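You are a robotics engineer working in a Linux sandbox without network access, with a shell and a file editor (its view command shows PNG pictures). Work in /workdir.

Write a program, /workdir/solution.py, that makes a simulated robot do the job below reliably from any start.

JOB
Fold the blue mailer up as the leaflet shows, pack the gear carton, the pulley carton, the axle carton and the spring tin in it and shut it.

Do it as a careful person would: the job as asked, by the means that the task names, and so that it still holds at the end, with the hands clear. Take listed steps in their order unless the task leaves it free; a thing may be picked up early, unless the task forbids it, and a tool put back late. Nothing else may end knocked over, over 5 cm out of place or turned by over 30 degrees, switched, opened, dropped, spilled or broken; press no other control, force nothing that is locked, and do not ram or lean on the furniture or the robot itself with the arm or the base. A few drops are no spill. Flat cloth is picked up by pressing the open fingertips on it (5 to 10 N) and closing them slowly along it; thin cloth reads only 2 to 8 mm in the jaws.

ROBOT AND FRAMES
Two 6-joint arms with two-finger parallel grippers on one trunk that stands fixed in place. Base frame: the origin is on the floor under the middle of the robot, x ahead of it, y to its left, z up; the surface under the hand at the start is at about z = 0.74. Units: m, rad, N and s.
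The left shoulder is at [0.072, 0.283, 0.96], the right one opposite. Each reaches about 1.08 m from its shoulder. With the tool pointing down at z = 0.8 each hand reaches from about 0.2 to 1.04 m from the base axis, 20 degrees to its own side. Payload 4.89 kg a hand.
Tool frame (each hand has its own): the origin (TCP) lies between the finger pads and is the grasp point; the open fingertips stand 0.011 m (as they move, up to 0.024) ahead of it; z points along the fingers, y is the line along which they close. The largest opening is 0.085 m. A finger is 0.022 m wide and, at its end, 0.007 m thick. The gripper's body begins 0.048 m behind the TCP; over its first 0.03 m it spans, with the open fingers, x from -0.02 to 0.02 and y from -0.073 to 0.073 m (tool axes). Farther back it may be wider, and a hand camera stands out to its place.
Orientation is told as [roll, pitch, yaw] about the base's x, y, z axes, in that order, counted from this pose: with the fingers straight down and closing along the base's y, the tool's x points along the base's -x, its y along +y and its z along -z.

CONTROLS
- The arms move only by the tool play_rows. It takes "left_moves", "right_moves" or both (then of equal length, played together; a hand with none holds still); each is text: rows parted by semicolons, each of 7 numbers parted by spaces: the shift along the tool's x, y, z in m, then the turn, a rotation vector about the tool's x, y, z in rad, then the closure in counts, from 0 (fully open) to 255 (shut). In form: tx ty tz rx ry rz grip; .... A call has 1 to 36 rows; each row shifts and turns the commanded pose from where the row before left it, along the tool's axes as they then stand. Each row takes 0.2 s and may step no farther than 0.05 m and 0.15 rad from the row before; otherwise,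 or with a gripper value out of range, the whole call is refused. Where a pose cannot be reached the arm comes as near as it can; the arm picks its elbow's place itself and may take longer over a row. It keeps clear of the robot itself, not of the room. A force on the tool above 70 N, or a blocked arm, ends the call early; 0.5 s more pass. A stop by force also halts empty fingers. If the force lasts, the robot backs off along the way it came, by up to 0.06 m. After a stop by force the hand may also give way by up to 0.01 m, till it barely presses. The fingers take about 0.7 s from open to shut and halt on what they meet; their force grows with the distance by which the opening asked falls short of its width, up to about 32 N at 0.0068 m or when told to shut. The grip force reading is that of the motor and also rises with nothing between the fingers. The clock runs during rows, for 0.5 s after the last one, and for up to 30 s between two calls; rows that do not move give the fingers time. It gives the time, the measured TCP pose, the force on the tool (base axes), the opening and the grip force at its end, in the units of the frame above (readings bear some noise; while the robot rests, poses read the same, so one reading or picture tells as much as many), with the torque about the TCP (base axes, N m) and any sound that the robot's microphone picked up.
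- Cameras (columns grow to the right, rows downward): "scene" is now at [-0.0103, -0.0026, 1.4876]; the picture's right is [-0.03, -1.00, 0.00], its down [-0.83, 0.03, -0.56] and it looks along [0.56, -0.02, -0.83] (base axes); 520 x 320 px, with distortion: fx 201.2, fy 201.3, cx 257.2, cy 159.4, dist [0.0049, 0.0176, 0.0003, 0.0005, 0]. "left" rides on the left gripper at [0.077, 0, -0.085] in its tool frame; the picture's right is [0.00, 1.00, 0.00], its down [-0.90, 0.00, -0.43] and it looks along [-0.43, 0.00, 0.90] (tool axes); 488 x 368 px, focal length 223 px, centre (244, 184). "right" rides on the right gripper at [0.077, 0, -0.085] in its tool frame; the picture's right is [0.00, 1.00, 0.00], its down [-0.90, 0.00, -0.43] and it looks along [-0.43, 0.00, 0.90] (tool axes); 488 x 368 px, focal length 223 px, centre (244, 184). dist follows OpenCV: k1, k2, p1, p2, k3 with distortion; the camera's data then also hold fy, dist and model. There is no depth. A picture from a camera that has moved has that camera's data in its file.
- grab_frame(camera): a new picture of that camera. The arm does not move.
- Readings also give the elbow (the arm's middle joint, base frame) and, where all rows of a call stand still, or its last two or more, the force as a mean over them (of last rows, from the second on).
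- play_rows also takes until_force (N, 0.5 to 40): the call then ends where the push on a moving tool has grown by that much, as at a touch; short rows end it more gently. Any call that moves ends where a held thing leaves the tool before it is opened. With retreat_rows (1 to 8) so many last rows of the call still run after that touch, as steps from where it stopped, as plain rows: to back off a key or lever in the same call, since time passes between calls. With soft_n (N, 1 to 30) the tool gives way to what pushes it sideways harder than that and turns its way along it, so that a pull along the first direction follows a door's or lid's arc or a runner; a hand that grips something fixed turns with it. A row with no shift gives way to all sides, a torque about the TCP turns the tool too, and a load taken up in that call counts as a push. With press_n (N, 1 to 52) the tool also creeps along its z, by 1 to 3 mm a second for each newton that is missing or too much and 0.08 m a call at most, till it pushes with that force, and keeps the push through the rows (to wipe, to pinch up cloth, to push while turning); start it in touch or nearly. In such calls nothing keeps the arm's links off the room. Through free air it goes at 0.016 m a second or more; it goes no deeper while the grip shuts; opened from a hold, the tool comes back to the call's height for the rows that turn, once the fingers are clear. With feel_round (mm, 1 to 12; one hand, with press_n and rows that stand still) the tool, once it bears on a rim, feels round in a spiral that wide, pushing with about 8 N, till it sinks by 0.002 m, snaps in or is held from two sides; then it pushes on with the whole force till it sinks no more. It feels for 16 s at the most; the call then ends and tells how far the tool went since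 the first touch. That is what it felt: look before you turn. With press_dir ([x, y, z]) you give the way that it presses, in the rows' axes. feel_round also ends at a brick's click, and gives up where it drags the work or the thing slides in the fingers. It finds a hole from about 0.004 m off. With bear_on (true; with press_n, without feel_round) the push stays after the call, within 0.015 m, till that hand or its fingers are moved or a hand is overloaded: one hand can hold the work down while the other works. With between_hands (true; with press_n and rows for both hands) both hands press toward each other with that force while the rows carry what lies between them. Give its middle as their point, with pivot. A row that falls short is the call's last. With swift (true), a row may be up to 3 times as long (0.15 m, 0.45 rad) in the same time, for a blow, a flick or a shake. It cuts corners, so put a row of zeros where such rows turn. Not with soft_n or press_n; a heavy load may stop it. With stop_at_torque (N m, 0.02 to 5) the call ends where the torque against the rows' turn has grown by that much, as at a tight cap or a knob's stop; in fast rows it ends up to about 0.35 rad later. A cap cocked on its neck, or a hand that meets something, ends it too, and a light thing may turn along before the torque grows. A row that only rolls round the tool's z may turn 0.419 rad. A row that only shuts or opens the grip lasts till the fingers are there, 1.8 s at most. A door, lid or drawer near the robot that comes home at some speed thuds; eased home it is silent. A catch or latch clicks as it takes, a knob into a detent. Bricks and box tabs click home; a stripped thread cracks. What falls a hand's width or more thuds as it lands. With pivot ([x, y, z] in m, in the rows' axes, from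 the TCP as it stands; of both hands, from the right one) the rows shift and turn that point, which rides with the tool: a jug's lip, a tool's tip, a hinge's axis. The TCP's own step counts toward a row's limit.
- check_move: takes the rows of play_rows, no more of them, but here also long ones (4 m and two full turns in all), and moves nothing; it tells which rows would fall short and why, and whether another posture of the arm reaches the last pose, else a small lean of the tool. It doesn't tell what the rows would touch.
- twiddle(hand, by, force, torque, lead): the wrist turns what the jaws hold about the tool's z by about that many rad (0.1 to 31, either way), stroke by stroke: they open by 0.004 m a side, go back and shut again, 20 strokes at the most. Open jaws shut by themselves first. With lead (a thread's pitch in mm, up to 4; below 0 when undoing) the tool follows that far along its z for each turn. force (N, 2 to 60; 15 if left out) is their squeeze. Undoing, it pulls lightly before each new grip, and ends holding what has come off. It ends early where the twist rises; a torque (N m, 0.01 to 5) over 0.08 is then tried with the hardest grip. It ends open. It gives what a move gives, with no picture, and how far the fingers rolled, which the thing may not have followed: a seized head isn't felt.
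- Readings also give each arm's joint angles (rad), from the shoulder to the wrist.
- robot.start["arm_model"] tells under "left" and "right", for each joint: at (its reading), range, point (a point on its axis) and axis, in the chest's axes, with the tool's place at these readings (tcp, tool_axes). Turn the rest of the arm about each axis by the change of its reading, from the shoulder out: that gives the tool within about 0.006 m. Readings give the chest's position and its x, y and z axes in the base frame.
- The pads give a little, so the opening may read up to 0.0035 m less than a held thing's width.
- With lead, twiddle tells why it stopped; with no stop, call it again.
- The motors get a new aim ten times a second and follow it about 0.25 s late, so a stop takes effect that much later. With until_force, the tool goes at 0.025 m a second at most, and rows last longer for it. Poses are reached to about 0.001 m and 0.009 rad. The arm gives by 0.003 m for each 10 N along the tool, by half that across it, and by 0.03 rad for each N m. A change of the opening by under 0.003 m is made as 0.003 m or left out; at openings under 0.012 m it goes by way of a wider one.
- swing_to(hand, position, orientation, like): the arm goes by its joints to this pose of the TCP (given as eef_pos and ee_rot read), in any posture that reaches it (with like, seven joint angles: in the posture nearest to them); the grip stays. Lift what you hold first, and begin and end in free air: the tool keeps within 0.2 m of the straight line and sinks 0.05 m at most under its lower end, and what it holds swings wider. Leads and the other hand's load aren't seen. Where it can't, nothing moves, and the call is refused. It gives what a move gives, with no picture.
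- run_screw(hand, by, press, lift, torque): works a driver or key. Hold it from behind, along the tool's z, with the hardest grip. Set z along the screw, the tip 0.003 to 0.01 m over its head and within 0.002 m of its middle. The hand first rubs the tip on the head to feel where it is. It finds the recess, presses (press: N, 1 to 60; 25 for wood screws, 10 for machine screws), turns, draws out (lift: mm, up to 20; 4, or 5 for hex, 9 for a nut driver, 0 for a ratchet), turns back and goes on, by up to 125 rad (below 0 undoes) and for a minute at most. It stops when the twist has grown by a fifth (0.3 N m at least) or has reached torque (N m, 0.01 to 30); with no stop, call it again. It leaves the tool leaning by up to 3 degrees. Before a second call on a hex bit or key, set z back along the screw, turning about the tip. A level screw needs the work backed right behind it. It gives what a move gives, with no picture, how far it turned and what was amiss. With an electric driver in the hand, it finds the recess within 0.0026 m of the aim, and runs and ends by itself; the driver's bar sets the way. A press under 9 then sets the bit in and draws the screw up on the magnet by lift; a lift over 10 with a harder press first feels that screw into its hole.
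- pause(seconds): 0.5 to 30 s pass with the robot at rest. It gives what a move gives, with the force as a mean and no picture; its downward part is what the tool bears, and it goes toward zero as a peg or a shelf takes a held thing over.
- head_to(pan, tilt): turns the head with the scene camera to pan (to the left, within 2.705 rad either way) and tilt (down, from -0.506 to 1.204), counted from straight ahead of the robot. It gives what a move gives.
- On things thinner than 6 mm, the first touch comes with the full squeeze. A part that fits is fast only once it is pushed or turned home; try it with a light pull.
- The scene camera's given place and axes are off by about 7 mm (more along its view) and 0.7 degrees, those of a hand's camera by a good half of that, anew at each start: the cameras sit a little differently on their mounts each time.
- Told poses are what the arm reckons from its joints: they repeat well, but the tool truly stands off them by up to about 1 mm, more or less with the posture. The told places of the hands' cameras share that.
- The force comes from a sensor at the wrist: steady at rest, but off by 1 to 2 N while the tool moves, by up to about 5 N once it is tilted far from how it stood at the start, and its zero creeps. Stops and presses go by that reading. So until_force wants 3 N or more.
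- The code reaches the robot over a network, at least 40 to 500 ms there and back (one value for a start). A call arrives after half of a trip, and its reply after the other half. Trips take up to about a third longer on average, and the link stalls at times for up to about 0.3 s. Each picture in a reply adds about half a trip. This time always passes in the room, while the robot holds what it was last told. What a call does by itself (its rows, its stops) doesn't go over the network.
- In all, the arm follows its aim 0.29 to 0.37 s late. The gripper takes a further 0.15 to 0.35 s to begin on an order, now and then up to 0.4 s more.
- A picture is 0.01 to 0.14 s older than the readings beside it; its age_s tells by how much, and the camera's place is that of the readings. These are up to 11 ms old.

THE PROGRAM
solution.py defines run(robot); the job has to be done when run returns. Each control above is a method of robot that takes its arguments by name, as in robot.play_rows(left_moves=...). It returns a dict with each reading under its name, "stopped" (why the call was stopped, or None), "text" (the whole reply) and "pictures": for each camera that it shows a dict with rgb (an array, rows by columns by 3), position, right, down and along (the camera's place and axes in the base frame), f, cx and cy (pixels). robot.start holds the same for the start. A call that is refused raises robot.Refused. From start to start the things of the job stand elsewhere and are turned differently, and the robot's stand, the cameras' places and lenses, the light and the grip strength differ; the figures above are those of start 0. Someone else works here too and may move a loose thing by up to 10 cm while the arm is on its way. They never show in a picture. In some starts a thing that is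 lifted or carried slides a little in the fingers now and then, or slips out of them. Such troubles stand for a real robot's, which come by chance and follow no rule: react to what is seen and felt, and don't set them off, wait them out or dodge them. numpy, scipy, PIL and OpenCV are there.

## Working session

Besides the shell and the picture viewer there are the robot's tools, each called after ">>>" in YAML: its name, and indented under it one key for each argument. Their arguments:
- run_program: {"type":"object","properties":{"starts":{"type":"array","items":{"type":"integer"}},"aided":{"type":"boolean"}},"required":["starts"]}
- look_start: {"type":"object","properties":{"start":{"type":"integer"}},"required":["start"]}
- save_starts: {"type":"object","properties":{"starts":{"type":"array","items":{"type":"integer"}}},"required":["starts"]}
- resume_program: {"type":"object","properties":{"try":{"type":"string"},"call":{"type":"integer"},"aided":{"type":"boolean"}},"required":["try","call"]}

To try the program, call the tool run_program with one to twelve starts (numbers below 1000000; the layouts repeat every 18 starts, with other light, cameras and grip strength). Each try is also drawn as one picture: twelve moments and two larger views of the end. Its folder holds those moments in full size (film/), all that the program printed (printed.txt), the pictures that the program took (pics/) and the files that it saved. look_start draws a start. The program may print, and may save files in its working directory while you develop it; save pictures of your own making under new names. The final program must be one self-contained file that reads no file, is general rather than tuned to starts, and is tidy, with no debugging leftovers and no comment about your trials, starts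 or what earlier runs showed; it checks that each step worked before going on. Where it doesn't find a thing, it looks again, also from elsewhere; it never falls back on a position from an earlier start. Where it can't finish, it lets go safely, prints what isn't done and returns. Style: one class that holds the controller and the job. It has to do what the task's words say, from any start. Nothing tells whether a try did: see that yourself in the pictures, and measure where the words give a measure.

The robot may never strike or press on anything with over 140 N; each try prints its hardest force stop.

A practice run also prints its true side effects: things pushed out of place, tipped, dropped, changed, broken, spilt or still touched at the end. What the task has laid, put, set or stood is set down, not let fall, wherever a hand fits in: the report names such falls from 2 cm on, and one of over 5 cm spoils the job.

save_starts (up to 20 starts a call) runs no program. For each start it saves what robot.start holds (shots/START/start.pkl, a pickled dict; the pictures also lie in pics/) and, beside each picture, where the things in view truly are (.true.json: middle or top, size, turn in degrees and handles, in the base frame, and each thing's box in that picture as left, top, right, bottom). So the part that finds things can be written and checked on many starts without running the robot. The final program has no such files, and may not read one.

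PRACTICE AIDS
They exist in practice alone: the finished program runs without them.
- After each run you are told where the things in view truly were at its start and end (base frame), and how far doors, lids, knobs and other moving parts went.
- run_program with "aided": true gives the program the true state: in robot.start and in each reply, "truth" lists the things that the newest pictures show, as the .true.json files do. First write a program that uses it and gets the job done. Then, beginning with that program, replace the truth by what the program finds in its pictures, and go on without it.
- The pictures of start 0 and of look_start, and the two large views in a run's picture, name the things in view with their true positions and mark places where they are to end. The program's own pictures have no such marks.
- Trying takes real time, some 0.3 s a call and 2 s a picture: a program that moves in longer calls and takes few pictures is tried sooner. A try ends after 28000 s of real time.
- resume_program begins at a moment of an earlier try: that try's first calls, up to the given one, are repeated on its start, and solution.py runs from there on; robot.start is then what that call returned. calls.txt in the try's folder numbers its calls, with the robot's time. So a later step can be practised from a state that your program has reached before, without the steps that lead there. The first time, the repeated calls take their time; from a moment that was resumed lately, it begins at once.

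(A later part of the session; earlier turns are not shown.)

```bash
cd /workdir && cat src/d_plan.py
```

```text
    # ---------------------------------------------------------------- making room

    def stages(self):
        """For each stage of the work, its most awkward poses and the spots where a fingertip lands on the table."""
        def pinch(side):
            return [(HAND[side], (45 * side, -61.5, 38), pointing(90 - 90 * side, 20 * side))]

        def ears(side):
            return [(HAND[side], *self.ear_contact(side, *where)) for where in ((1, -36), (1, -36, 100), (1, 60), (-1, -36, 100), (-1, 90))]

        def wall(side):
            return [(HAND[side], (x * side, 0, z), pointing(-90)) for x, z in ((250, 0), (250, 60), (100, 15), (100, 110))]

        def wing(side):
            return [(HAND[side], (x * side, y, z), pointing(90 + 90 * side, 62 * side)) for x, y, z in ((188, 114, 163), (75, 50, 135))]

        shutting = [(RIGHT, (110, -5, 66), pointing(0, 17)), (LEFT, (0, 115, 260), pointing(180, 0, 18)),
                    (LEFT, (0, -74, 68), pointing(180, 0, -25))]
        return {
            "walls": ([(LEFT, (-178, 0, 0), pointing(180, -30)), (RIGHT, (-119, 233, 60), pointing(20)),
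                       (RIGHT, (-119, 80, 170), pointing(0, -10, 15)), (RIGHT, (-85, -132, 0), pointing(0)),
                       (RIGHT, (-78, -60, 55), pointing(0, 0, -12)), (RIGHT, (-70, 115, 50), pointing(0, 0, 40)),
                       (RIGHT, (-70, 150, 150), pointing(0, 0, 25))], [(-122, 240), (-85, -137)]),
            "right ears": (pinch(-1) + ears(1), []),
            "left side": (pinch(1) + ears(-1) + wall(-1), [(-253, 0)]),
            "right side": (pinch(-1) + wall(1) + wing(1), [(253, 0)]),
            "lid flaps": (pinch(1) + wing(-1) + [(LEFT, (0, 61, 294), pointing(180)), (LEFT, (0, 150, 155), pointing(180, 0, -29))], []),
            "packing": (shutting + [(LEFT, (42, 0, 5), pointing(180)), (LEFT, (26, -13, 105), pointing(-90))], []),
            "shutting": (shutting, []),
        }

    def outline(self):
        """Points round the mailer's panels, in the mailer frame."""
        return np.unique(np.round(self.to_mailer(self.border_points(self.state)) * (1, 1, 0) / 6) * 6, axis=0)[::2]

    def from_items(self, names):
        """The distance of each cell of the map from the named items."""
        distances = [self.outside_item(name, self.items[name], self.table["grid"])[0] for name in names if name in self.items]
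        return np.min(distances + [np.full(self.table["taken"].shape, 1000.0)], axis=0)

    def shortfall(self, layer, places, wanted):
        """By how much the nearest of some places (last axis but one) is nearer than wanted, on a map of distances."""
        return np.maximum(wanted - self.map_value(layer, places).min(-1), 0)

    def awkwardness(self, stage, origins, yaw, from_taken, from_items):
        """What it costs to work a stage with the mailer at each origin; about 10 is worth a slide."""
        (poses, landings), axes = stage, turn(z=yaw)
        leeway = np.min([self.leeway(hand, origins + axes @ (point - 24.5 * tool[:, 2]), axes @ tool) for hand, point, tool in poses], axis=0)
        hands = np.array([point - back * tool[:, 2] for *_, point, tool in poses + [self.perch_place(side) for side in HAND]
                          for back in (0, 100, 200, 300)])
        cost = np.maximum(36 - leeway, 0) ** 2 / 14
        cost += self.shortfall(self.table["from tall"], origins[..., None, :] + hands[hands[:, 2] < 310] @ axes.T, 70) / 2
        for x, y in landings:
            spot = origins[..., None, :] + axes @ (x, y, 0)
            cost += 4 * self.shortfall(self.table["from edge"], spot, 25) + 4 * self.shortfall(from_taken, spot, 35)
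            cost += 2 * self.shortfall(self.table["from tall"], spot, 70) + 5 * (self.shortfall(from_items, spot, 28) > 0)
        return cost

    def plan_slide(self, name, reluctance):
        """The cheapest way, as places (x, y, yaw), to where a stage can be worked; staying is a way of one place."""
        stages, outline = self.stages(), self.outline()
        stage, *later = list(stages.values())[list(stages).index(name):]
        from_taken, from_items, from_edge = self.distances(self.table["taken"]), self.from_items(ITEMS), self.table["from edge"]
        if self.awkwardness(stage, self.frame[1], self.state["yaw"], from_taken, from_items) < reluctance:
            return vec(self.state["x"], self.state["y"], self.state["yaw"])[None]
        origins = self.level_grid(self.frame[1], 300, 10, self.state["z"])
        yaws = self.state["yaw"] + np.arange(-180, 181, 5)
        crossing, staying = np.full((2, len(yaws), *origins.shape[:2]), 1e4)
        floor = np.array([(x, y, 0) for x in (-108, 108) for y in (-61.5, 61.5)])
        for index, yaw in enumerate(yaws):
            if abs(yaw + 80) > max(abs(self.state["yaw"] + 80), 55) + 11:
                continue
            card, corners, core = (origins[:, :, None] + points @ turn(z=yaw).T for points in (outline, floor, 0.75 * floor))
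            crossing[index] = (0.2 + 0.15 * self.shortfall(from_taken, card, 22) ** 2 + 0.2 * self.shortfall(from_items, card, 8)
                               + self.shortfall(from_edge, core, 15))
            staying[index] = (self.awkwardness(stage, origins, yaw, from_taken, from_items)
                              + sum(np.minimum(self.awkwardness(other, origins, yaw, from_taken, from_items) / 2, 7) for other in later)
                              + 2 * self.shortfall(from_edge, corners, 15) + 2 * self.shortfall(self.table["from tall"], card, 20)
                              + (max(abs(yaw + 80) - 25, 0) / 5) ** 2)
        here = tuple(size // 2 for size in crossing.shape)
        staying[here] -= reluctance
        cost = np.full(crossing.shape, np.inf)
        cost[here] = 0
        for _ in range(70):
            cost = np.minimum(cost, crossing + np.minimum(ndimage.minimum_filter(cost, 3) + 0.1, ndimage.minimum_filter(
                cost, footprint=ndimage.generate_binary_structure(3, 1))))
        way = [np.unravel_index((cost + staying).argmin(), cost.shape)]
        while way[-1] != here:
            corner = np.maximum(np.subtract(way[-1], 1), 0)
            around = cost[tuple(slice(low, i + 2) for low, i in zip(corner, way[-1]))]
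            way.append(tuple(corner + np.unravel_index(around.argmin(), around.shape)))
        return np.array([(*origins[row, column, :2], yaws[index]) for index, row, column in reversed(way)])

    def needed_room(self, way, stages):
        """The distance of each cell of the map from where the mailer will pass and the fingertips will land."""
        grid = self.table["grid"]
        swept = np.any([self.silhouette({**self.state, "x": x, "y": y, "yaw": yaw}, grid) for x, y, yaw in way], axis=0)
        landings = [way[-1, :2] + turn(z=way[-1, 2])[:2, :2] @ spot for name in stages for spot in self.stages()[name][1]]
        return np.min([self.distances(swept)] + [np.linalg.norm(grid[..., :2] - spot, axis=-1) - 22 for spot in landings], axis=0)

    def make_room(self, stage):
        """Slides the mailer to where both arms can work on it, and sets aside the items that are in the way."""
        names = list(self.stages())
        for count in range(14):
            way = self.plan_slide(stage, 10 + 1.5 * count)
            room = self.needed_room(way, [stage])
            wanted = 6 if len(way) > 1 else -np.inf
            in_the_way = [name for name in self.items if not self.in_mailer(name)
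                          and (room[self.from_items([name]) < 0].min() < wanted or any(
                              self.outside_item(name, self.items[name], self.to_base(vec(*spot, 0)))[0] < 28
                              for spot in self.stages()[stage][1] if len(way) == 1))]
            if not in_the_way and len(way) == 1:
                return
            for hand in SIDE:
                self.park(hand)
            for name in in_the_way:
                self.set_aside(name, self.needed_room(way, names[names.index(stage):]))
            if not in_the_way:
                self.slide(way[:9])

    def ride(self, pose, way):
        """The poses of a hand that rides with the mailer along a way."""
        origin, turns = self.frame[1], [turn(z=yaw - self.state["yaw"]) for yaw in way[:, 2]]
        return [Pose(vec(*place[:2], origin[2]) + turned @ (pose.tcp - origin), turned @ pose.axes, pose.width)
                for place, turned in zip(way, turns)]

    def ease(self, hand, path):
        """The least room that a hand has along a path, within its range and from tall things."""
        return min(min(self.leeway(hand, tcp, axes), self.map_value(self.table["from tall"], tcp) - 55) for tcp, axes, _ in path)

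    def slide(self, way):
        """Takes the mailer along a way of places (x, y, yaw)."""
        way = ndimage.zoom(np.vstack([way[:1], (way[:-2] + way[1:-1] + way[2:]) / 3, way[-1:]]), (2, 1), order=1)
        self.expected = dict(zip(("x", "y", "yaw"), way[-1]))
        if self.state["front"] > 70:
            self.drag_by_wall(way)
        else:
            self.drag_flat(np.vstack([way, 2 * way[-1] - way[-2]]))
        self.locate()

    def drag_by_wall(self, way):
        hand = max(SIDE, key=lambda hand: self.ease(hand, self.ride(self.pose(*self.wall_grip(SIDE[hand])), way)))
        self.perch(hand)
        self.pinch_wall(SIDE[hand])
        self.move(hand, *self.ride(self.goal[hand], way))
        self.set_jaws(hand, 30)
        self.rise(hand, 150)

    def drag_flat(self, way):
        """Presses the fingertips of both hands on the card, far apart so that it also follows their turn."""
        def stroke(hand, spot):
            middle = self.ride(self.pose((*spot, 0), np.eye(3)), way)[len(way) // 2].tcp
            axes = pointing(heading(self.shoulder(hand) - middle) - way[len(way) // 2, 2])
            down = [self.pose((*spot, height), axes) for height in (28, 18, 9, 2, -4, -4)]
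            along = self.ride(down[-1], way)
            return down + along + [along[-1]._replace(tcp=along[-1].tcp + (0, 0, up)) for up in (0, 0, 15, 50, 90, 130, 170)]

        def merit(paths):
            abreast = min(left.tcp[1] - right.tcp[1] for left, right in zip(paths[LEFT], paths[RIGHT]))
            return min(*(self.ease(hand, path) for hand, path in paths.items()), 40) + abreast / 8

        spots = [(-190, 0), (190, 0)] + [(0, -95), (0, 205)] * (self.state["back"] < 10)
        paths = max(({LEFT: stroke(LEFT, a), RIGHT: stroke(RIGHT, b)} for a, b in permutations(spots, 2)
                     if np.hypot(*np.subtract(a, b)) > 260), key=merit)
        for hand, (first, *_) in paths.items():
            self.move(hand, self.in_reach(hand, first._replace(tcp=first.tcp + (0, 0, 270))), first._replace(tcp=first.tcp + (0, 0, 90)), first)
        stopped = self.play(paths)
        if stopped:
            raise RuntimeError(f"the hands did not get through: {stopped}")
```

```bash
cd /workdir && cat src/e_fold.py
```

```text
    # ---------------------------------------------------------------- holding

    def hold_panel(self):
        """The left hand presses the flat left side on the table."""
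        axes = pointing(180, -30)
        self.move(LEFT, self.pose((-178, 0, 120), axes, 70), self.pose((-178, 0, 25), axes, 70))
        if self.touch_down(LEFT, 30) > 14:
            raise RuntimeError("the fingertips came down on something")
        self.bear_down(LEFT, 45)

    def wall_grip(self, side, x=45, lean=20):
        """Where and how the hand of this side pinches the front wall."""
        return self.card_point("front", x * side, -98), pointing(90 - 90 * side, lean * side)

    def pinch_wall(self, side, *where):
        hand, (grip, axes) = HAND[side], self.wall_grip(side, *where)
        self.move(hand, self.pose(grip + (30 * side, 0, 92), axes, 35))
        self.move(hand, self.pose(grip, axes, 35), step=25)
        self.move(hand, self.pose(grip, axes), rows=6)
        if self.opening(hand) > 6:
            raise RuntimeError("the jaws did not close on the front wall")

    def hold_wall(self, side, force, *where):
        """The hand of this side pinches the front wall and presses it down."""
        self.pinch_wall(side, *where)
        self.bear_down(HAND[side], force)
        if self.tip(HAND[side])[2] < 22:
            raise RuntimeError("the front wall is not in the jaws")

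    def hold_rim(self):
        """The right hand presses on the rim of the right wall, clear of the lid."""
        axes, offset = pointing(0, 17), (-3, 0, 0)
        self.move(RIGHT, self.pose((135, -5, 125), axes, 50, offset), self.pose((109.5, -5, 78), axes, 50, offset))
        if self.touch_down(RIGHT, 20) < 62:
            raise RuntimeError("the fingertips missed the rim")
        self.bear_down(RIGHT, 25)

    def let_go(self):
        self.stage = None
        while self.holds:
            hand, _ = self.holds.popitem()
            self.settle(hand)
            if self.goal[hand].width < 30:
                self.set_jaws(hand, 30)
            self.rise(hand, 150)
            self.perch(hand)

    # ---------------------------------------------------------------- front and back walls

    def lift_back(self):
        """Lifts the lid by the edge of its left wing, and so bends the back wall up."""
        x, offset, inward = -119, (0, 5.5, 0), vec(sin(20), -cos(20), 0)

        def arc(angle, radius):
            return vec(x, 61.5 + radius * cos(angle), 1.5 + radius * sin(angle))

        def on_edge(angle, radius, depth, lean=0.0):
            axes = pointing(np.interp(angle, [10, 60], [20, 0]), -np.interp(angle, [0, 30], [0, 10]), lean)
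            return self.pose(arc(angle, radius) - depth * vec(0, sin(lean), cos(lean)), axes, 0, offset)

        def on_face(angle, radius):
            axes = pointing(0, -10, np.interp(angle, [90, 120], [15, 0]))
            return self.pose(arc(angle, radius) + 1.5 * vec(0, sin(angle), -cos(angle)), axes, 0, offset)

        edge = self.card_point("left wing", x, 229.5)
        self.expected = {"back": 67, "lid": 16}
        self.move(RIGHT, self.in_reach(RIGHT, self.pose((x + 40, 120, max(150, edge[2] + 130)), pointing(0))))
        if edge[2] < 18:
            ground = self.land(RIGHT, vec(x, 229, 0) - 6 * inward, pointing(20), offset)
            self.feel_edge(RIGHT, inward, 7)
            radius = self.tip(RIGHT, offset)[1] - 61.5
            self.move(RIGHT, *[on_edge(angle, radius - 3 - max(angle - 10, 0) / 10, 2 + angle / 10)
                               for angle in (1, 2, 4, 6, 8, 10, 13, 16, 20, 24, 28, *[31] * 16)])
            self.move(RIGHT, *[on_edge(angle, radius + out, depth)
                               for angle, out, depth in ((24, 2, 4), (18, 8, 5), (10, 6, 8), (7, 3, 8), (0, 2, 1 - ground))], step=10)
            self.feel_edge(RIGHT, inward, 4.5, first=2.5)
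            start, radius = 2.4, self.tip(RIGHT, offset)[1] - 63.5
        else:
            start, radius = heading(edge[1:] - (61.5, 1.5)), min(np.hypot(edge[1] - 61.5, edge[2] - 1.5) - 1, 166)
            self.move(RIGHT, on_edge(start, radius + 12, -50), on_edge(start, radius + 12, 8), on_edge(start, radius, 8), step=20)
        self.move(RIGHT, *[on_edge(angle, radius, 8, np.interp(angle, [15, 55], [0, 15]))
                           for angle in (3.4, 5.4, 7.4, 10.4, 14.4, 19.4, 25.4, 31.4, 37.4, 46, 52, 58, 66) if angle > start])
        self.move(RIGHT, *[on_face(angle, radius - 7 - (angle - 66) / 20) for angle in (72, 80, 90, 100, 110, 120, 130, 140)], step=15)
        self.pause(5)
        self.move(RIGHT, *[on_face(angle, radius - 10) for angle in (125, 110, 95, 80, 68)])
        self.move(RIGHT, *[self.in_reach(RIGHT, self.pose(point, pointing(0))) for point in ((x - 30, 125, 270), (-60, 60, 290))])

    def raise_front(self):
        """Lifts the front wall by its edge, then bends it far over so that it springs back upright."""
        x, offset, axes = -85, (0, -5.5, 0), pointing(0)

        def arc(angle, radius):
            return vec(x, -61.5 - radius * cos(angle), 1.5 + radius * sin(angle))

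        def on_edge(angle, radius, depth):
            return self.pose(arc(angle, radius) - (0, 0, depth), axes, 0, offset)

        def on_face(angle, inward=0.0):
            point = arc(angle, 52) + vec(inward, -1.5 * sin(angle), -1.5 * cos(angle))
            return self.pose(point, pointing(0, 0, -np.interp(angle, [70, 110], [0, 15])), 0, offset)

        start = self.state["front"]
        self.expected = {"front": 90, "left front ear": -23, "right front ear": -23}
        self.move(RIGHT, self.pose((x, -135, 120), axes, 0, offset))
        if start < 8:
            ground = self.land(RIGHT, (x, -130), axes, offset)
            self.feel_edge(RIGHT, vec(0, 1, 0), 14)
            radius = -66 - self.tip(RIGHT, offset)[1]
            self.move(RIGHT, *[on_edge(angle, radius, 2 + angle / 20) for angle in range(3, 40, 3)], *[on_edge(39, radius, 4)] * 12)
            self.move(RIGHT, on_edge(30, 66, 4), on_edge(15, 70, 4), self.pose((x, -130, ground + 1.5), axes, 0, offset))
            start = 0
        else:
            self.move(RIGHT, on_edge(max(min(start, 70), 12), 78, 13), step=20)
        self.move(RIGHT, *[on_edge(angle, np.interp(angle, [12, 50], [62, 61]), np.interp(angle, [12, 50], [13, 9]))
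                           for angle in (12, 16, 20, 25, 30, 35, 40, 45, 50) if angle > start])
        self.move(RIGHT, *[on_edge(60, 62, 9)] * (start < 60), on_edge(70, 63, 10), on_face(80), on_face(90),
                  *[on_face(angle, np.interp(angle, [100, 140], [0, 15])) for angle in (100, 110, 120, 130, 140, 150, 162)], rows=2)
        self.pause(7)
        self.move(RIGHT, *[on_face(angle) for angle in (140, 120, 100, 80)],
                  self.pose((x, -100, 60), axes, 0, offset), self.pose((x, -100, 130), axes, 0, offset))

    def press_back(self):
        """Reaches behind the lid and bends the back wall far over, so that it springs back upright."""
        x, offset = -70, (0, 5.5, 0)

        def on_face(angle, lean):
            point = (x, 61.5 + 52 * cos(angle) + 1.5 * sin(angle), 1.5 + 52 * sin(angle) - 1.5 * cos(angle))
            return self.pose(point, pointing(0, 0, lean), 0, offset)

        def above(y, z, lean):
            return self.in_reach(RIGHT, self.pose((x, y, z), pointing(0, 0, lean)))

        self.expected = {"back": 91, "lid": 13, "front": 88, "left back ear": -17, "right back ear": -17}
        self.move(RIGHT, self.pose((100, -60, 290), pointing(0)), above(20, 285, 0), above(150, 270, 0), above(150, 150, 25),
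                  self.pose((x, 115, 50), pointing(0, 0, 38), 0, offset), on_face(60, 40))
        self.move(RIGHT, *[on_face(angle, np.interp(angle, [75, 90, 110, 125], [40, 32, 18, 5]))
                           for angle in (70, 80, 90, 100, 115, 125, 135, 145, 153, 162)], rows=2)
        self.pause(7)
        self.move(RIGHT, on_face(140, 5), on_face(120, 15), on_face(100, 30), on_face(80, 40),
                  self.pose((x, 130, 60), pointing(0, 0, 35)), above(150, 150, 20), above(130, 280, 0),
                  self.pose((120, 0, 290), pointing(0)))

    def straighten_lid(self):
        """Pinches the right wing and bends the lid back, so that it stands upright and leaves room for the hands."""
        def at(back, lid, width=0.0, twist=0.0, up=70.0):
            tilt = back + lid - 90
            point = (125 + 0.18 * (up - 70), 61.5 + 63 * cos(back) - up * sin(tilt), 1.5 + 63 * sin(back) + up * cos(tilt))
            return self.pose(point, pointing(0, 10, twist - tilt), width)

        back, lid = self.state["back"], self.state["lid"]
        self.expected = {"back": 87, "lid": 0}
        self.move(RIGHT, self.pose((160, -30, 280), pointing(0), 70), at(back, lid, 70, up=190), at(back, lid, 70, up=71))
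        self.move(RIGHT, at(back, lid, up=71), rows=6)
        self.move(RIGHT, at(85, lid - 8, twist=8, up=67), at(85, -5, twist=9, up=66), *[at(85, -13, twist=10, up=66)] * 12, step=10)
        self.move(RIGHT, at(90, -3, up=67), *[at(99, 2, twist=3, up=68)] * 5, at(90, 0, up=69), step=10)
        self.move(RIGHT, at(90, 0, 50), rows=5)
        self.move(RIGHT, at(90, 0, 50, up=150))

    # ---------------------------------------------------------------- ears and side walls

    @staticmethod
    def ear_contact(side, end, fold, back_off=0.0):
        """Where the shut fingertips are, and the tool's axes, when they have pushed an ear to an angle."""
        along, normal = vec(side * cos(fold), -end * sin(fold), 0), vec(side * sin(fold), end * cos(fold), 0)
        if end < 0:
            azimuth, lean_x, lean_y = -90, np.interp(fold, [0, 90, 150], [10, 14, 5]), np.interp(fold, [100, 145], [0, 9])
        else:
            azimuth, lean_x, lean_y = (np.interp(fold, [0, 30, 60, 90], values)
                                       for values in ([0, -30, -60, -90], [38, 33, 16, 6], [0, -14, -22, -16]))
        axes = pointing(azimuth if side > 0 else 180 - azimuth, side * lean_x, lean_y)
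        corners = np.array([(a * x, b * y, -z) for x, y, z in ((11, 5.5, 0), (7.5, 12, 9.5), (11, 5.5, 30), (7.5, 12, 30))
                            for a in (1, -1) for b in (1, -1)])
        hinge = vec(105 * side, 61.5 * end, np.interp(fold, [0, 100], [34, 16]))
        stand_off = CARD / 2 - (corners @ axes.T @ normal).min()
        return hinge + np.interp(fold, [30, 90], [41, 45]) * along + stand_off * normal - back_off * axes[:, 2], axes

    def fold_ear(self, side, end):
        """Sweeps an ear far into the box, so that it springs back square to its wall."""
        hand, wall = HAND[side], "back" if end > 0 else "front"

        def at(fold, back_off=0.0):
            return self.pose(*self.ear_contact(side, end, fold, back_off))

        self.expected = {f"{hand} {wall} ear": 89}
        start = min(self.state[f"{hand} {wall} ear"] - 19, 55)
        start = -36 if start < 0 else start
        if end > 0:
            self.move(hand, self.in_reach(hand, self.pose((235 * side, 105 if start < 0 else 0, 200), pointing(90 - 90 * side, 20 * side))))
        self.move(hand, at(start, 100), at(start))
        self.move(hand, *[at(fold) for fold in np.linspace(-20, 152, 16) if fold > start], step=10)
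        self.pause(6)
        self.move(hand, at(130), at(110), at(90), at(72), at(72, 90))

    def roll_side(self, side):
        """Stands the outer wall up by the side's edge, then closes the jaws over it to roll the inner wall in."""
        hand, axes, inward = HAND[side], pointing(-90), vec(-side, 0, 0)
        facing = np.sign(axes[:, 1] @ inward)

        def chain(outer, rolled, along):
            """The point (|x|, z) on the inner wall's outside, for the outer wall's angle and the sum of the next two."""
            angles = vec(outer, outer + min(0.7 * rolled, 97), outer + rolled, outer + rolled - 90)
            return vec(108, 1.5) + vec(cos(angles), sin(angles)) @ (63.3, 6.9, along, 1.5)

        def at(point, face=5.5, depth=0.0, width=0.0):
            return self.pose((side * point[0], 0, point[1] - depth), axes, width, (0, facing * (face + width / 2), 0))

        height = self.card_point(f"{hand} inner wall", 238.5 * side, 0)[2]
        self.expected = {f"{hand} outer wall": 89.6, f"{hand} rim": 92, f"{hand} inner wall": 87}
        self.move(hand, at((255, 130)))
        if height < 10:
            ground = self.land(hand, (245 * side, 0), axes, (0, 5.5 * facing, 0))
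            self.feel_edge(hand, inward, 6)
            found = vec(side * self.tip(hand, (0, 5.5 * facing, 0))[0] - 239.7, ground)
            self.move(hand, *[at(chain(outer, rolled, 61.5) + found - (1.7, 0.5)) for outer, rolled in (
                (1, 2), (2, 5), (3, 9), (3, 14), (3, 20), (3, 27), (3, 34), (3, 42), (3, 50))])
            self.pause(6)
            self.move(hand, *[at(chain(3, rolled, 61.5) + found) for rolled in (40, 30, 20)], at((245, 24)), at((247, 4)), step=10)
            height = 0
        else:
            self.move(hand, at((255, np.clip(height - 22, 4, 70))))
        lift = [(chain(outer, rolled, 61.5), 11.5, 20)
                for outer, rolled in ((0, 21), (3, 27), (6, 35), (10, 43), (14, 51), (18, 59), (22, 68))]
        lift += [(chain(outer, 70, 51), 11.5, 9.5) for outer in (30, 40, 50)]
        self.move(hand, *[at(*where) for where in lift if where[0][1] > min(height, 90)],
                  *[at(chain(outer, 72, 40)) for outer in (60, 70, 80, 86, 91)], step=10)
        self.move(hand, at(chain(89, 75, 40), width=10), *[at(chain(89, 76, 40 + 0.17 * width), 0, 0, width)
                                                         for width in (20, 30, 40, 50, 60, 70)], rows=4)
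        for rolled in (90, 105, 120, 132, 144, 152, 159):
            point = chain(90, rolled, 52)
            self.move(hand, at(point, 0, 0, 110 + np.interp(rolled, [90, 120], [5, 0]) - point[0]), rows=6)
            if self.force(hand)[2] > 20:
                raise RuntimeError(f"the {hand} inner wall jams")
        for width in (22, 17, 12):
            self.move(hand, at((109.8 - width, 15.5), 0, 0, width), rows=6)
        self.move(hand, at((104.5, 15.5), 0), rows=8)
        self.move(hand, self.pose((104.5 * side, 0, 14), axes, 30), rows=5)
        self.move(hand, self.pose((104.5 * side, 0, 110), axes, 30))
        self.move(hand, self.pose((101 * side, 0, 100), axes), self.pose((101 * side, 0, 76), axes), rows=4)
        self.touch_down(hand)
        self.shift(hand, (0, 0, -10.5), step=1)
        self.rise(hand, 120)

    # ---------------------------------------------------------------- the lid

    def on_lid(self, lid, x, up, forward=0.0):
        """A point given from the lid's crease, along the lid and out of its inner face, for its lean from upright."""
        crease = self.card_point("back", 0, 124.5)
        return vec(x, crease[1] - up * sin(lid) - forward * cos(lid), crease[2] + up * cos(lid) - forward * sin(lid))

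    def lid_lean(self):
        return self.state["back"] + self.state["lid"] - 90

    def fold_wing(self, side):
        """One finger pushes the wing round; then the jaws squeeze wing and lid together."""
        hand, lid = HAND[side], self.lid_lean()
        axes, front = turn(x=lid) @ pointing(90 + 90 * side, 62 * side), turn(x=lid) @ (0, -1, 0)
        facing = np.sign(axes[:, 1] @ front)
        corners = np.array([(a * x, facing * y, -z) for x, y, z in ((11, 0, 0), (11, 5.5, 0), (7.5, 12, 9.5)) for a in (1, -1)])

        def at(x, forward, width, back_off=0.0):
            return self.pose(self.on_lid(lid, side * x, 70, forward) - back_off * axes[:, 2], axes, width, (0, facing * width / 2, 0))

        def on_wing(fold, radius, width, give=0.0):
            stand_off = CARD / 2 - (corners @ axes.T @ (vec(side * sin(fold), 0, 0) - cos(fold) * front)).min()
            return at(97 + radius * cos(fold) + stand_off * sin(fold), give + radius * sin(fold) - stand_off * cos(fold), width)

        start = self.state[f"{hand} wing"]
        self.expected = {f"{hand} wing": 92.5}
        self.move(hand, self.in_reach(hand, self.pose((225 * side, 50, 220), pointing(-90 - 45 * side, 20 * side), 60)))
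        if start < 20:
            self.move(hand, at(135, -24, 60, 60), at(132, -22, 60))
        else:
            pose = on_wing(min(start, 90) - 15, 42, 62)
            self.move(hand, pose._replace(tcp=pose.tcp - 80 * pose.axes[:, 2]), pose)
        self.move(hand, *[on_wing(fold, np.interp(fold, [0, 45, 100], [35, 38, 42]), 60, np.interp(fold, [0, 8, 45, 100], [0, 9, 10, 6]))
                          for fold in (0, 8, 16, 25, 35, 45, 55, 70, 85, 100) if start < 20 or fold > min(start, 90)], step=6)
        for fold in (112, 124, 134, 143, 151, 158):
            width = 42 * sin(fold) + 4.5 + np.interp(fold, [112, 135], [6, 1])
            self.move(hand, on_wing(fold, 42, width, np.interp(fold, [100, 134], [6, 0])), rows=6)
        self.pause(6)
        self.move(hand, on_wing(140, 42, 38), on_wing(120, 42, 50), on_wing(95, 42, 62), rows=5)
        pose = on_wing(80, 42, 62)
        self.move(hand, pose, pose._replace(tcp=pose.tcp - 80 * pose.axes[:, 2]),
                  self.in_reach(hand, self.pose((225 * side, 20, 220), pointing(-90 - 45 * side, 20 * side), 62)))

    def crease_tuck(self):
        """Pinches the tuck flap and creases it while taking the lid back, which also opens the box for packing."""
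        def at(lid, tuck, twist=0.0, width=0.0, along=38.0):
            point = self.on_lid(lid, 0, 119.7) + along * vec(0, -sin(lid + tuck), cos(lid + tuck))
            return self.pose(point, pointing(180, 0, -(lid + tuck + twist)), width)

        lid, tuck = self.lid_lean(), self.state["tuck"]
        self.expected = {"lid": 58.6 - self.state["back"], "tuck": 50.6}
        self.move(LEFT, self.in_reach(LEFT, self.pose((-170, -40, 300), pointing(200), 70)), at(lid, tuck, 0, 70, 110), at(lid, tuck, 0, 70, 40))
        self.move(LEFT, at(lid, tuck, along=40), rows=6)
        path = [at(*angles) for angles in ((-3, 12, 14), (-12, 28, 10), (-30, 50, 6), (-48, 72, 4), (-62, 88, 3)) if angles[1] > tuck + 5]
        self.move(LEFT, at(lid, tuck, 8, along=37), *path, step=8)
        self.pause(6)
        self.move(LEFT, at(-48, 70), at(-34, 52), step=10)
        self.move(LEFT, at(-34, 52, 0, 50), rows=5)
        self.move(LEFT, at(-34, 52, 0, 50, 110), self.in_reach(LEFT, self.pose((-120, 0, 290), pointing(200), 50)))

    def shut_lid(self):
        """A finger on the tuck flap brings the lid down and steers the flap behind the front wall; then it presses the lid home."""
        def at(lid, tuck, stand_off):
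            angle = lid + tuck
            lean = np.interp(angle, [20, 90, 170], [18, 0, -25])
            along, face = (35, 5.5) if angle + lean < 90 else (24, -5.5)
            point = (self.on_lid(lid, 0, 119.7) + along * vec(0, -sin(angle), cos(angle))
                     + (CARD / 2 + stand_off) * vec(0, cos(angle), sin(angle)) + face * vec(0, cos(lean), -sin(lean)))
            return self.pose(point, pointing(180, 0, lean))

        lid, tuck, axes = self.lid_lean(), self.state["tuck"], pointing(180)
        self.expected = {"lid": 181 - self.state["back"], "tuck": 88}
        if lid < 70:
            behind = at(lid, tuck, 14)
            self.move(LEFT, self.in_reach(LEFT, self.pose((-110, -20, 290), axes)),
                      self.in_reach(LEFT, behind._replace(tcp=behind.tcp + (0, 0, 55))), behind)
            path = ((lid + 5, tuck, 0), (-10, 53, -1), (5, 55, -1), (18, 68, -1.5), (30, 80, -2), (38, 90, -3), (45, 100, -4),
                    (50, 108, -5), (55, 114, -5), (62, 115, -5), (69, 112, -4), (76, 106, -3))
            self.move(LEFT, *[at(angle, max(fold, tuck), press) for angle, fold, press in path if angle > lid], step=6)
            self.move(LEFT, at(76, 104, 0), at(76, 104, 12), step=4)
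        self.move(LEFT, self.pose((0, -75, 125), axes), self.pose((0, -45, 125), axes), self.pose((0, -45, 105), axes))
        self.touch_down(LEFT, 45, 15)
        self.pause(4)
        self.rise(LEFT, 150)
        self.let_go()
```

```bash
cd /workdir && cat src/f_pack.py src/g_job.py
```

```text
    # ---------------------------------------------------------------- the items

    def item_place(self, name):
        """The item's middle in the mailer frame."""
        return self.to_mailer(vec(*self.items[name][:2], self.state["z"]))

    def in_mailer(self, name):
        return name in self.items and (abs(self.item_place(name)[:2]) < (100, 60)).all()

    def see_item(self, name, views, half):
        """Updates the item's place if the views show it near where it was; says whether they do."""
        height = ITEM_HEIGHT + CARD * self.in_mailer(name)
        place = self.spot_item(name, views, self.items[name], half, height) if name in self.items else None
        if place is not None:
            self.items[name] = place
        return place is not None

    def search_item(self, name):
        """Looks all over the table for an item, from above each part of it in turn."""
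        for hand in SIDE:
            self.park(hand)
        last = self.items.get(name, self.to_base(vec(-280, 0, 0)))
        for target, swing in ((last, 0), (last, 70), (self.frame[1], 0), (self.to_base(vec(-260, -150, 0)), -40),
                              (self.to_base(vec(-260, 170, 0)), 40), (self.to_base(vec(260, 0, 0)), 0)):
            target = vec(*target[:2], self.state["z"])
            hand = self.nearer_hand(target)
            self.move(hand, self.overhead(hand, target, 300, swing, 85))
            place = self.spot_item(name, self.look(hand, SCENE), target, 300)
            self.park(hand)
            if place is not None:
                self.items[name] = place
                return
        raise RuntimeError(f"the {name} was not found")

    def grips(self, name, any_way=False):
        """The ways to take an item, the roomiest first, as (clearance of the fingers, hand, azimuth, width)."""
        item, place = ITEMS[name], self.items[name]
        centre = vec(*place[:2], self.state["z"] + 27)
        standing = self.to_base(np.array([point for point in self.to_mailer(self.border_points(self.state)) if point[2] > 30] or [(0, 0, 0)]))
        clearance = np.minimum(self.from_items(set(ITEMS) - {name}), self.distances(self.table["taken"]))
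        turns = range(0, 360, 20) if item.rounding else (0, 90, 180, 270) if any_way and item.length < 75 else (item.grip_turn, item.grip_turn + 180)
        ways = []
        for hand in SIDE:
            for angle in turns:
                width, azimuth = item.length if angle % 180 == 0 else item.width, place[2] + angle + 90
                axes = pointing(azimuth)
                fingers = centre + np.outer((-1, 1), axes[:, 1]) * (width / 2 + 12)
                knuckles = centre + np.outer((-1, 0, 1), axes[:, 1]) * 60
                room = min(self.map_value(clearance, fingers).min() - 11, self.map_value(self.table["from tall"], knuckles).min() - 40,
                           np.linalg.norm((standing[:, None] - knuckles)[..., :2], axis=-1).min() - 22 if standing[:, 2].max() > centre[2] else 99,
                           min(self.leeway(hand, centre + (0, 0, up), axes) for up in (0, 120)) - 10)
                preference = -abs(wrap(azimuth - heading(self.shoulder(hand) - centre))) / 60 - 7 * (hand == RIGHT)
                ways.append((min(room, 14) + preference, room, hand, azimuth, width))
        return [way[1:] for way in sorted(ways, reverse=True)]

    def pick(self, name, any_way=False):
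        """Takes an item and lifts it; gives the hand and the width held."""
        if name not in self.items:
            self.search_item(name)
        hand = self.grips(name, any_way)[0][1]
        if hand == RIGHT or self.item_place(name)[0] > -80:
            self.park(HAND[-SIDE[hand]], self.items[name])

        def over(height):
            _, _, azimuth, width = next(way for way in self.grips(name, any_way) if way[1] == hand)
            tcp = vec(*self.items[name][:2], self.state["z"] + height + self.tip_length(width))
            return Pose(tcp, pointing(azimuth), min(width + 14, 85)), width

        pose = over(150)[0]
        self.move(hand, self.in_reach(hand, pose._replace(tcp=vec(*pose.tcp[:2], max(pose.tcp[2], self.goal[hand].tcp[2])))), pose)
        for height in (150, 90, 90, 90):
            before = self.items[name]
            if not self.see_item(name, self.look(hand, SCENE) if height > 100 else self.look(hand), 130):
                self.search_item(name)
                raise RuntimeError(f"the {name} was not where it had been")
            moved = np.linalg.norm(self.items[name][:2] - before[:2])
            if height < 100 and moved < 8:
                break
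            self.move(hand, over(90)[0])
        pose, width = over(28)
        self.move(hand, pose)
        self.touch_down(hand, 25.5, 6)
        if self.goal[hand].tcp[2] > pose.tcp[2] - 19:
            raise RuntimeError(f"a finger came down on something beside the {name}")
        self.set_jaws(hand, 0, 6)
        if not 12 < self.opening(hand) < width + 3:
            raise RuntimeError(f"the jaws did not close on the {name}")
        return hand, width

    def carry(self, hand, name, width, stops, nudge=0.0):
        """Takes the held item through stops (point of the mailer frame, azimuth) and sets it down; failing that, takes it back."""
        trail = [self.goal[hand]._replace(tcp=self.goal[hand].tcp + (0, 0, 20))]
        try:
            self.move(hand, trail[0], step=10)
            for point, azimuth in stops:
                self.move(hand, self.pose(point, pointing(azimuth), width)._replace(width=0), step=30 if point[2] > 40 else 14)
                if self.opening(hand) < 12:
                    raise RuntimeError(f"the {name} slipped out of the jaws")
                trail.append(self.goal[hand])
            if self.touch_down(hand, 30) > 19:
                raise RuntimeError(f"the {name} came down on something")
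            self.shift(hand, (0, nudge, 0.3), step=5)
        except RuntimeError:
            if self.opening(hand) > 12:
                self.move(hand, *reversed(trail), step=20)
                self.touch_down(hand)
                self.release(hand, name, width)
            raise
        self.release(hand, name, width)

    def release(self, hand, name, width):
        self.items[name] = vec(*self.goal[hand].tcp[:2], heading(self.goal[hand].axes[:, 1]) + 90 * (width < ITEMS[name].length))
        self.set_jaws(hand, width + 7, 5)
        self.shift(hand, (0, 0, 90))

    def set_aside(self, name, from_work):
        """Puts an item on a free spot of the table nearby; `from_work` maps the distance from what must stay free."""
        hand, width = self.pick(name, any_way=True)
        grid, axes = self.table["grid"], self.goal[hand].axes
        room = np.min([from_work, self.from_items(set(ITEMS) - {name}) - 8, self.distances(self.table["taken"]) - 8,
                       self.table["from edge"] + 12, self.table["from tall"] - 30]
                      + [45 + self.leeway(hand, grid + (0, 0, up), axes) for up in (25, 175)], axis=0)
        score = np.minimum(room, 64) - np.linalg.norm(grid[..., :2] - self.items[name][:2], axis=-1) / 25
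        spot, azimuth = self.to_mailer(grid.reshape(-1, 3)[score.argmax()]), heading(axes[:, 0]) - self.state["yaw"]
        height = (0, 0, 45 if self.state["back"] < 30 else 100)
        self.carry(hand, name, width, [(point, azimuth) for point in (self.item_place(name) + height, spot + height, spot + (0, 0, 20))])
        self.see_item(name, self.look(hand), 30)
        self.park(hand)

    def look_inside(self):
        """Measures the mailer and what lies in it from above; gives the items that it shows."""
        self.move(LEFT, self.pose((0, -15, 135), pointing(-90), 70))
        views = [view for view in self.locate() if view["camera"] == LEFT]
        return [name for name in ITEMS if self.in_mailer(name) and self.see_item(name, views, 35)]

    def push_item(self, name):
        """Pushes an item along the mailer's floor toward its slot, with the shut fingertips."""
        axes, slot, place = pointing(-90), vec(*ITEMS[name].slot, 0), self.item_place(name)
        direction = np.sign(slot - place) * (abs(slot - place) == abs(slot - place).max())
        behind = place - np.arange(70)[:, None] * direction
        reach = (self.outside_item(name, self.items[name], self.to_base(behind))[0] < 0).sum() + abs(direction) @ (5.5, 11, 0)
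        start, end = (np.clip(point, (-50, -36, 0), (52, 32, 0)) + (0, 0, 8)
                      for point in (place - (reach + 9) * direction, place + ((slot - place) @ direction - reach) * direction))
        self.move(LEFT, self.pose((*start[:2], 90), axes), rows=5)
        self.move(LEFT, self.pose((*start[:2], 32), axes), step=20)
        if self.touch_down(LEFT, 24) < 12:
            self.move(LEFT, self.pose(end, axes), step=6)
            self.shift(LEFT, -6 * direction)
            self.items[name][:2] += (self.frame[0] @ direction)[:2] * ((slot - place) @ direction)
        self.rise(LEFT, 90)

    def lay_in(self, name):
        item = ITEMS[name]
        if name in self.items and self.grips(name)[0][0] < 2:
            self.set_aside(name, self.needed_room(vec(self.state["x"], self.state["y"], self.state["yaw"])[None], []) - 50)
        hand, width = self.pick(name)
        start, (x, y) = self.item_place(name), item.drop
        points = [(190 * np.sign(start[0]), -15, 105)] * bool(start[1] > -70) + [(x, min(y, -15), 105), (x, y, 95), (x, y, 26)]
        self.carry(hand, name, width, [(start + (0, 0, 105), heading(self.goal[hand].axes[:, 0]) - self.state["yaw"]),
                                       *[(point, SIDE[hand] * item.grip_turn - 90) for point in points]], item.nudge)
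        if hand == RIGHT:
            self.perch(RIGHT)
            self.perch(LEFT)

    def pack(self, name):
        """Lays an item in the mailer and pushes it to its slot."""
        if self.stage != "packing":
            self.take_hold("packing")
        if not self.in_mailer(name):
            self.lay_in(name)
        for pushes_left in (3, 2, 1, 0):
            if name not in self.look_inside():
                self.perch(LEFT)
                self.search_item(name)
                raise RuntimeError(f"the {name} is not where it was laid")
            if not pushes_left or abs(self.item_place(name)[:2] - ITEMS[name].slot).max() < 7:
                break
            self.push_item(name)
        self.perch(LEFT)

    def check_contents(self):
        """Packs anew whatever the mailer does not show in its slot."""
        seen = self.look_inside()
        self.perch(LEFT)
        for name, item in ITEMS.items():
            if name not in seen or abs(self.item_place(name)[:2] - item.slot).max() > 10:
                self.pack(name)
    # ---------------------------------------------------------------- the job

    def retreat(self):
        """Frees each hand that is not holding the mailer, and takes it up."""
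        for hand in SIDE:
            if hand not in self.holds:
                self.settle(hand)
                self.set_jaws(hand, min(self.opening(hand) + 12, 85))
                if self.tip(hand)[2] < 150:
                    self.shift(hand, self.frame[0].T @ self.goal[hand].axes[:, 2] * -70)
                self.rise(hand, 200)

    def recover(self):
        """After a mishap: lets go, and looks at the mailer and the items anew."""
        self.retreat()
        if not self.table:
            return
        self.let_go()
        for hand in SIDE:
            self.perch(hand)
        self.locate()
        for hand in SIDE:
            self.park(hand)
        views = self.look(SCENE, LEFT, RIGHT)
        for name in ITEMS:
            if not self.in_mailer(name):
                self.see_item(name, views, 160)

    def attempt(self, what, step, *arguments):
        for count in range(TRIES):
            try:
                if count:
                    self.recover()
                return step(*arguments)
            except RuntimeError as mishap:
                print(f"Mishap in {what}: {mishap}.")
        raise RuntimeError(f"{what} did not work")

    def take_hold(self, stage):
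        """Lets go, makes room for a stage, and takes hold of the mailer as the stage needs it."""
        self.let_go()
        self.locate()
        self.make_room(stage)
        for hand in SIDE:
            self.perch(hand)
        self.locate()
        before = self.frame[1]
        {"walls": self.hold_panel, "right ears": partial(self.hold_wall, -1, 18), "left side": partial(self.hold_wall, 1, 18),
         "right side": partial(self.hold_wall, -1, 30), "lid flaps": partial(self.hold_wall, 1, 30, 32, 15),
         "packing": lambda: None, "shutting": self.hold_rim}[stage]()
        self.locate()
        if np.linalg.norm(self.frame[1] - before) > 8:
            raise RuntimeError("the mailer has moved")
        self.stage = stage

    def fold(self, stage, hand, action, limits):
        """Makes a fold unless the cameras show its creases within their limits, and checks it."""
        def done():
            return all(low <= self.state[name] <= high for name, (low, high) in limits.items())

        if self.stage != stage and not done():
            self.take_hold(stage)
        if done():
            return
        for holder, force in list(self.holds.items()):
            if self.force(holder)[2] < 0.4 * force:
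                self.bear_down(holder, force)
        action()
        self.perch(hand)
        self.locate()
        if not done():
            raise RuntimeError("the fold did not stay")

    def steps(self):
        """The job, as (what, method, its arguments)."""
        def ears(side, stage):
            return [(f"folding the {HAND[side]} {wall} ear", self.fold, stage, HAND[side], partial(self.fold_ear, side, end),
                     {f"{HAND[side]} {wall} ear": (75, 115)}) for end, wall in ((1, "back"), (-1, "front"))]

        def wall(side, stage):
            return (f"rolling the {HAND[side]} wall", self.fold, stage, HAND[side], partial(self.roll_side, side),
                    {f"{HAND[side]} outer wall": (84, 96)})

        def wing(side, stage):
            return (f"folding the {HAND[side]} wing", self.fold, stage, HAND[side], partial(self.fold_wing, side),
                    {f"{HAND[side]} wing": (83, 110)})

        return [
            ("finding the blank", self.survey),
            ("lifting the back wall", self.fold, "walls", RIGHT, self.lift_back, {"back": (50, 110)}),
            ("raising the front wall", self.fold, "walls", RIGHT, self.raise_front, {"front": (80, 105)}),
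            ("squaring the back wall", self.fold, "walls", RIGHT, self.press_back, {"back": (82, 105)}),
            ("straightening the lid", self.fold, "walls", RIGHT, self.straighten_lid, {"lid": (-15, 6)}),
            *ears(1, "right ears"), *ears(-1, "left side"), wall(-1, "left side"), wall(1, "right side"),
            wing(1, "right side"), wing(-1, "lid flaps"),
            ("creasing the tuck flap", self.fold, "lid flaps", LEFT, self.crease_tuck, {"tuck": (35, 90)}),
            *[(f"packing the {name}", self.pack, name) for name in ITEMS],
            ("checking the contents", self.check_contents),
            ("shutting the lid", self.fold, "shutting", LEFT, self.shut_lid, {"lid": (85, 100)}),
        ]

    def run(self):
        left = self.steps()
        try:
            while left:
                self.attempt(*left[0])
                left.pop(0)
        except RuntimeError as mishap:
            print(f"Giving up: {mishap}")
        try:
            self.holds.clear()
            self.retreat()
        except RuntimeError as mishap:
            print(f"Backing off: {mishap}")
        print("Not done: " + ", ".join(step[0] for step in left) if left else "The mailer is folded, packed and shut.")


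def run(robot):
    MailerJob(robot).run()
```

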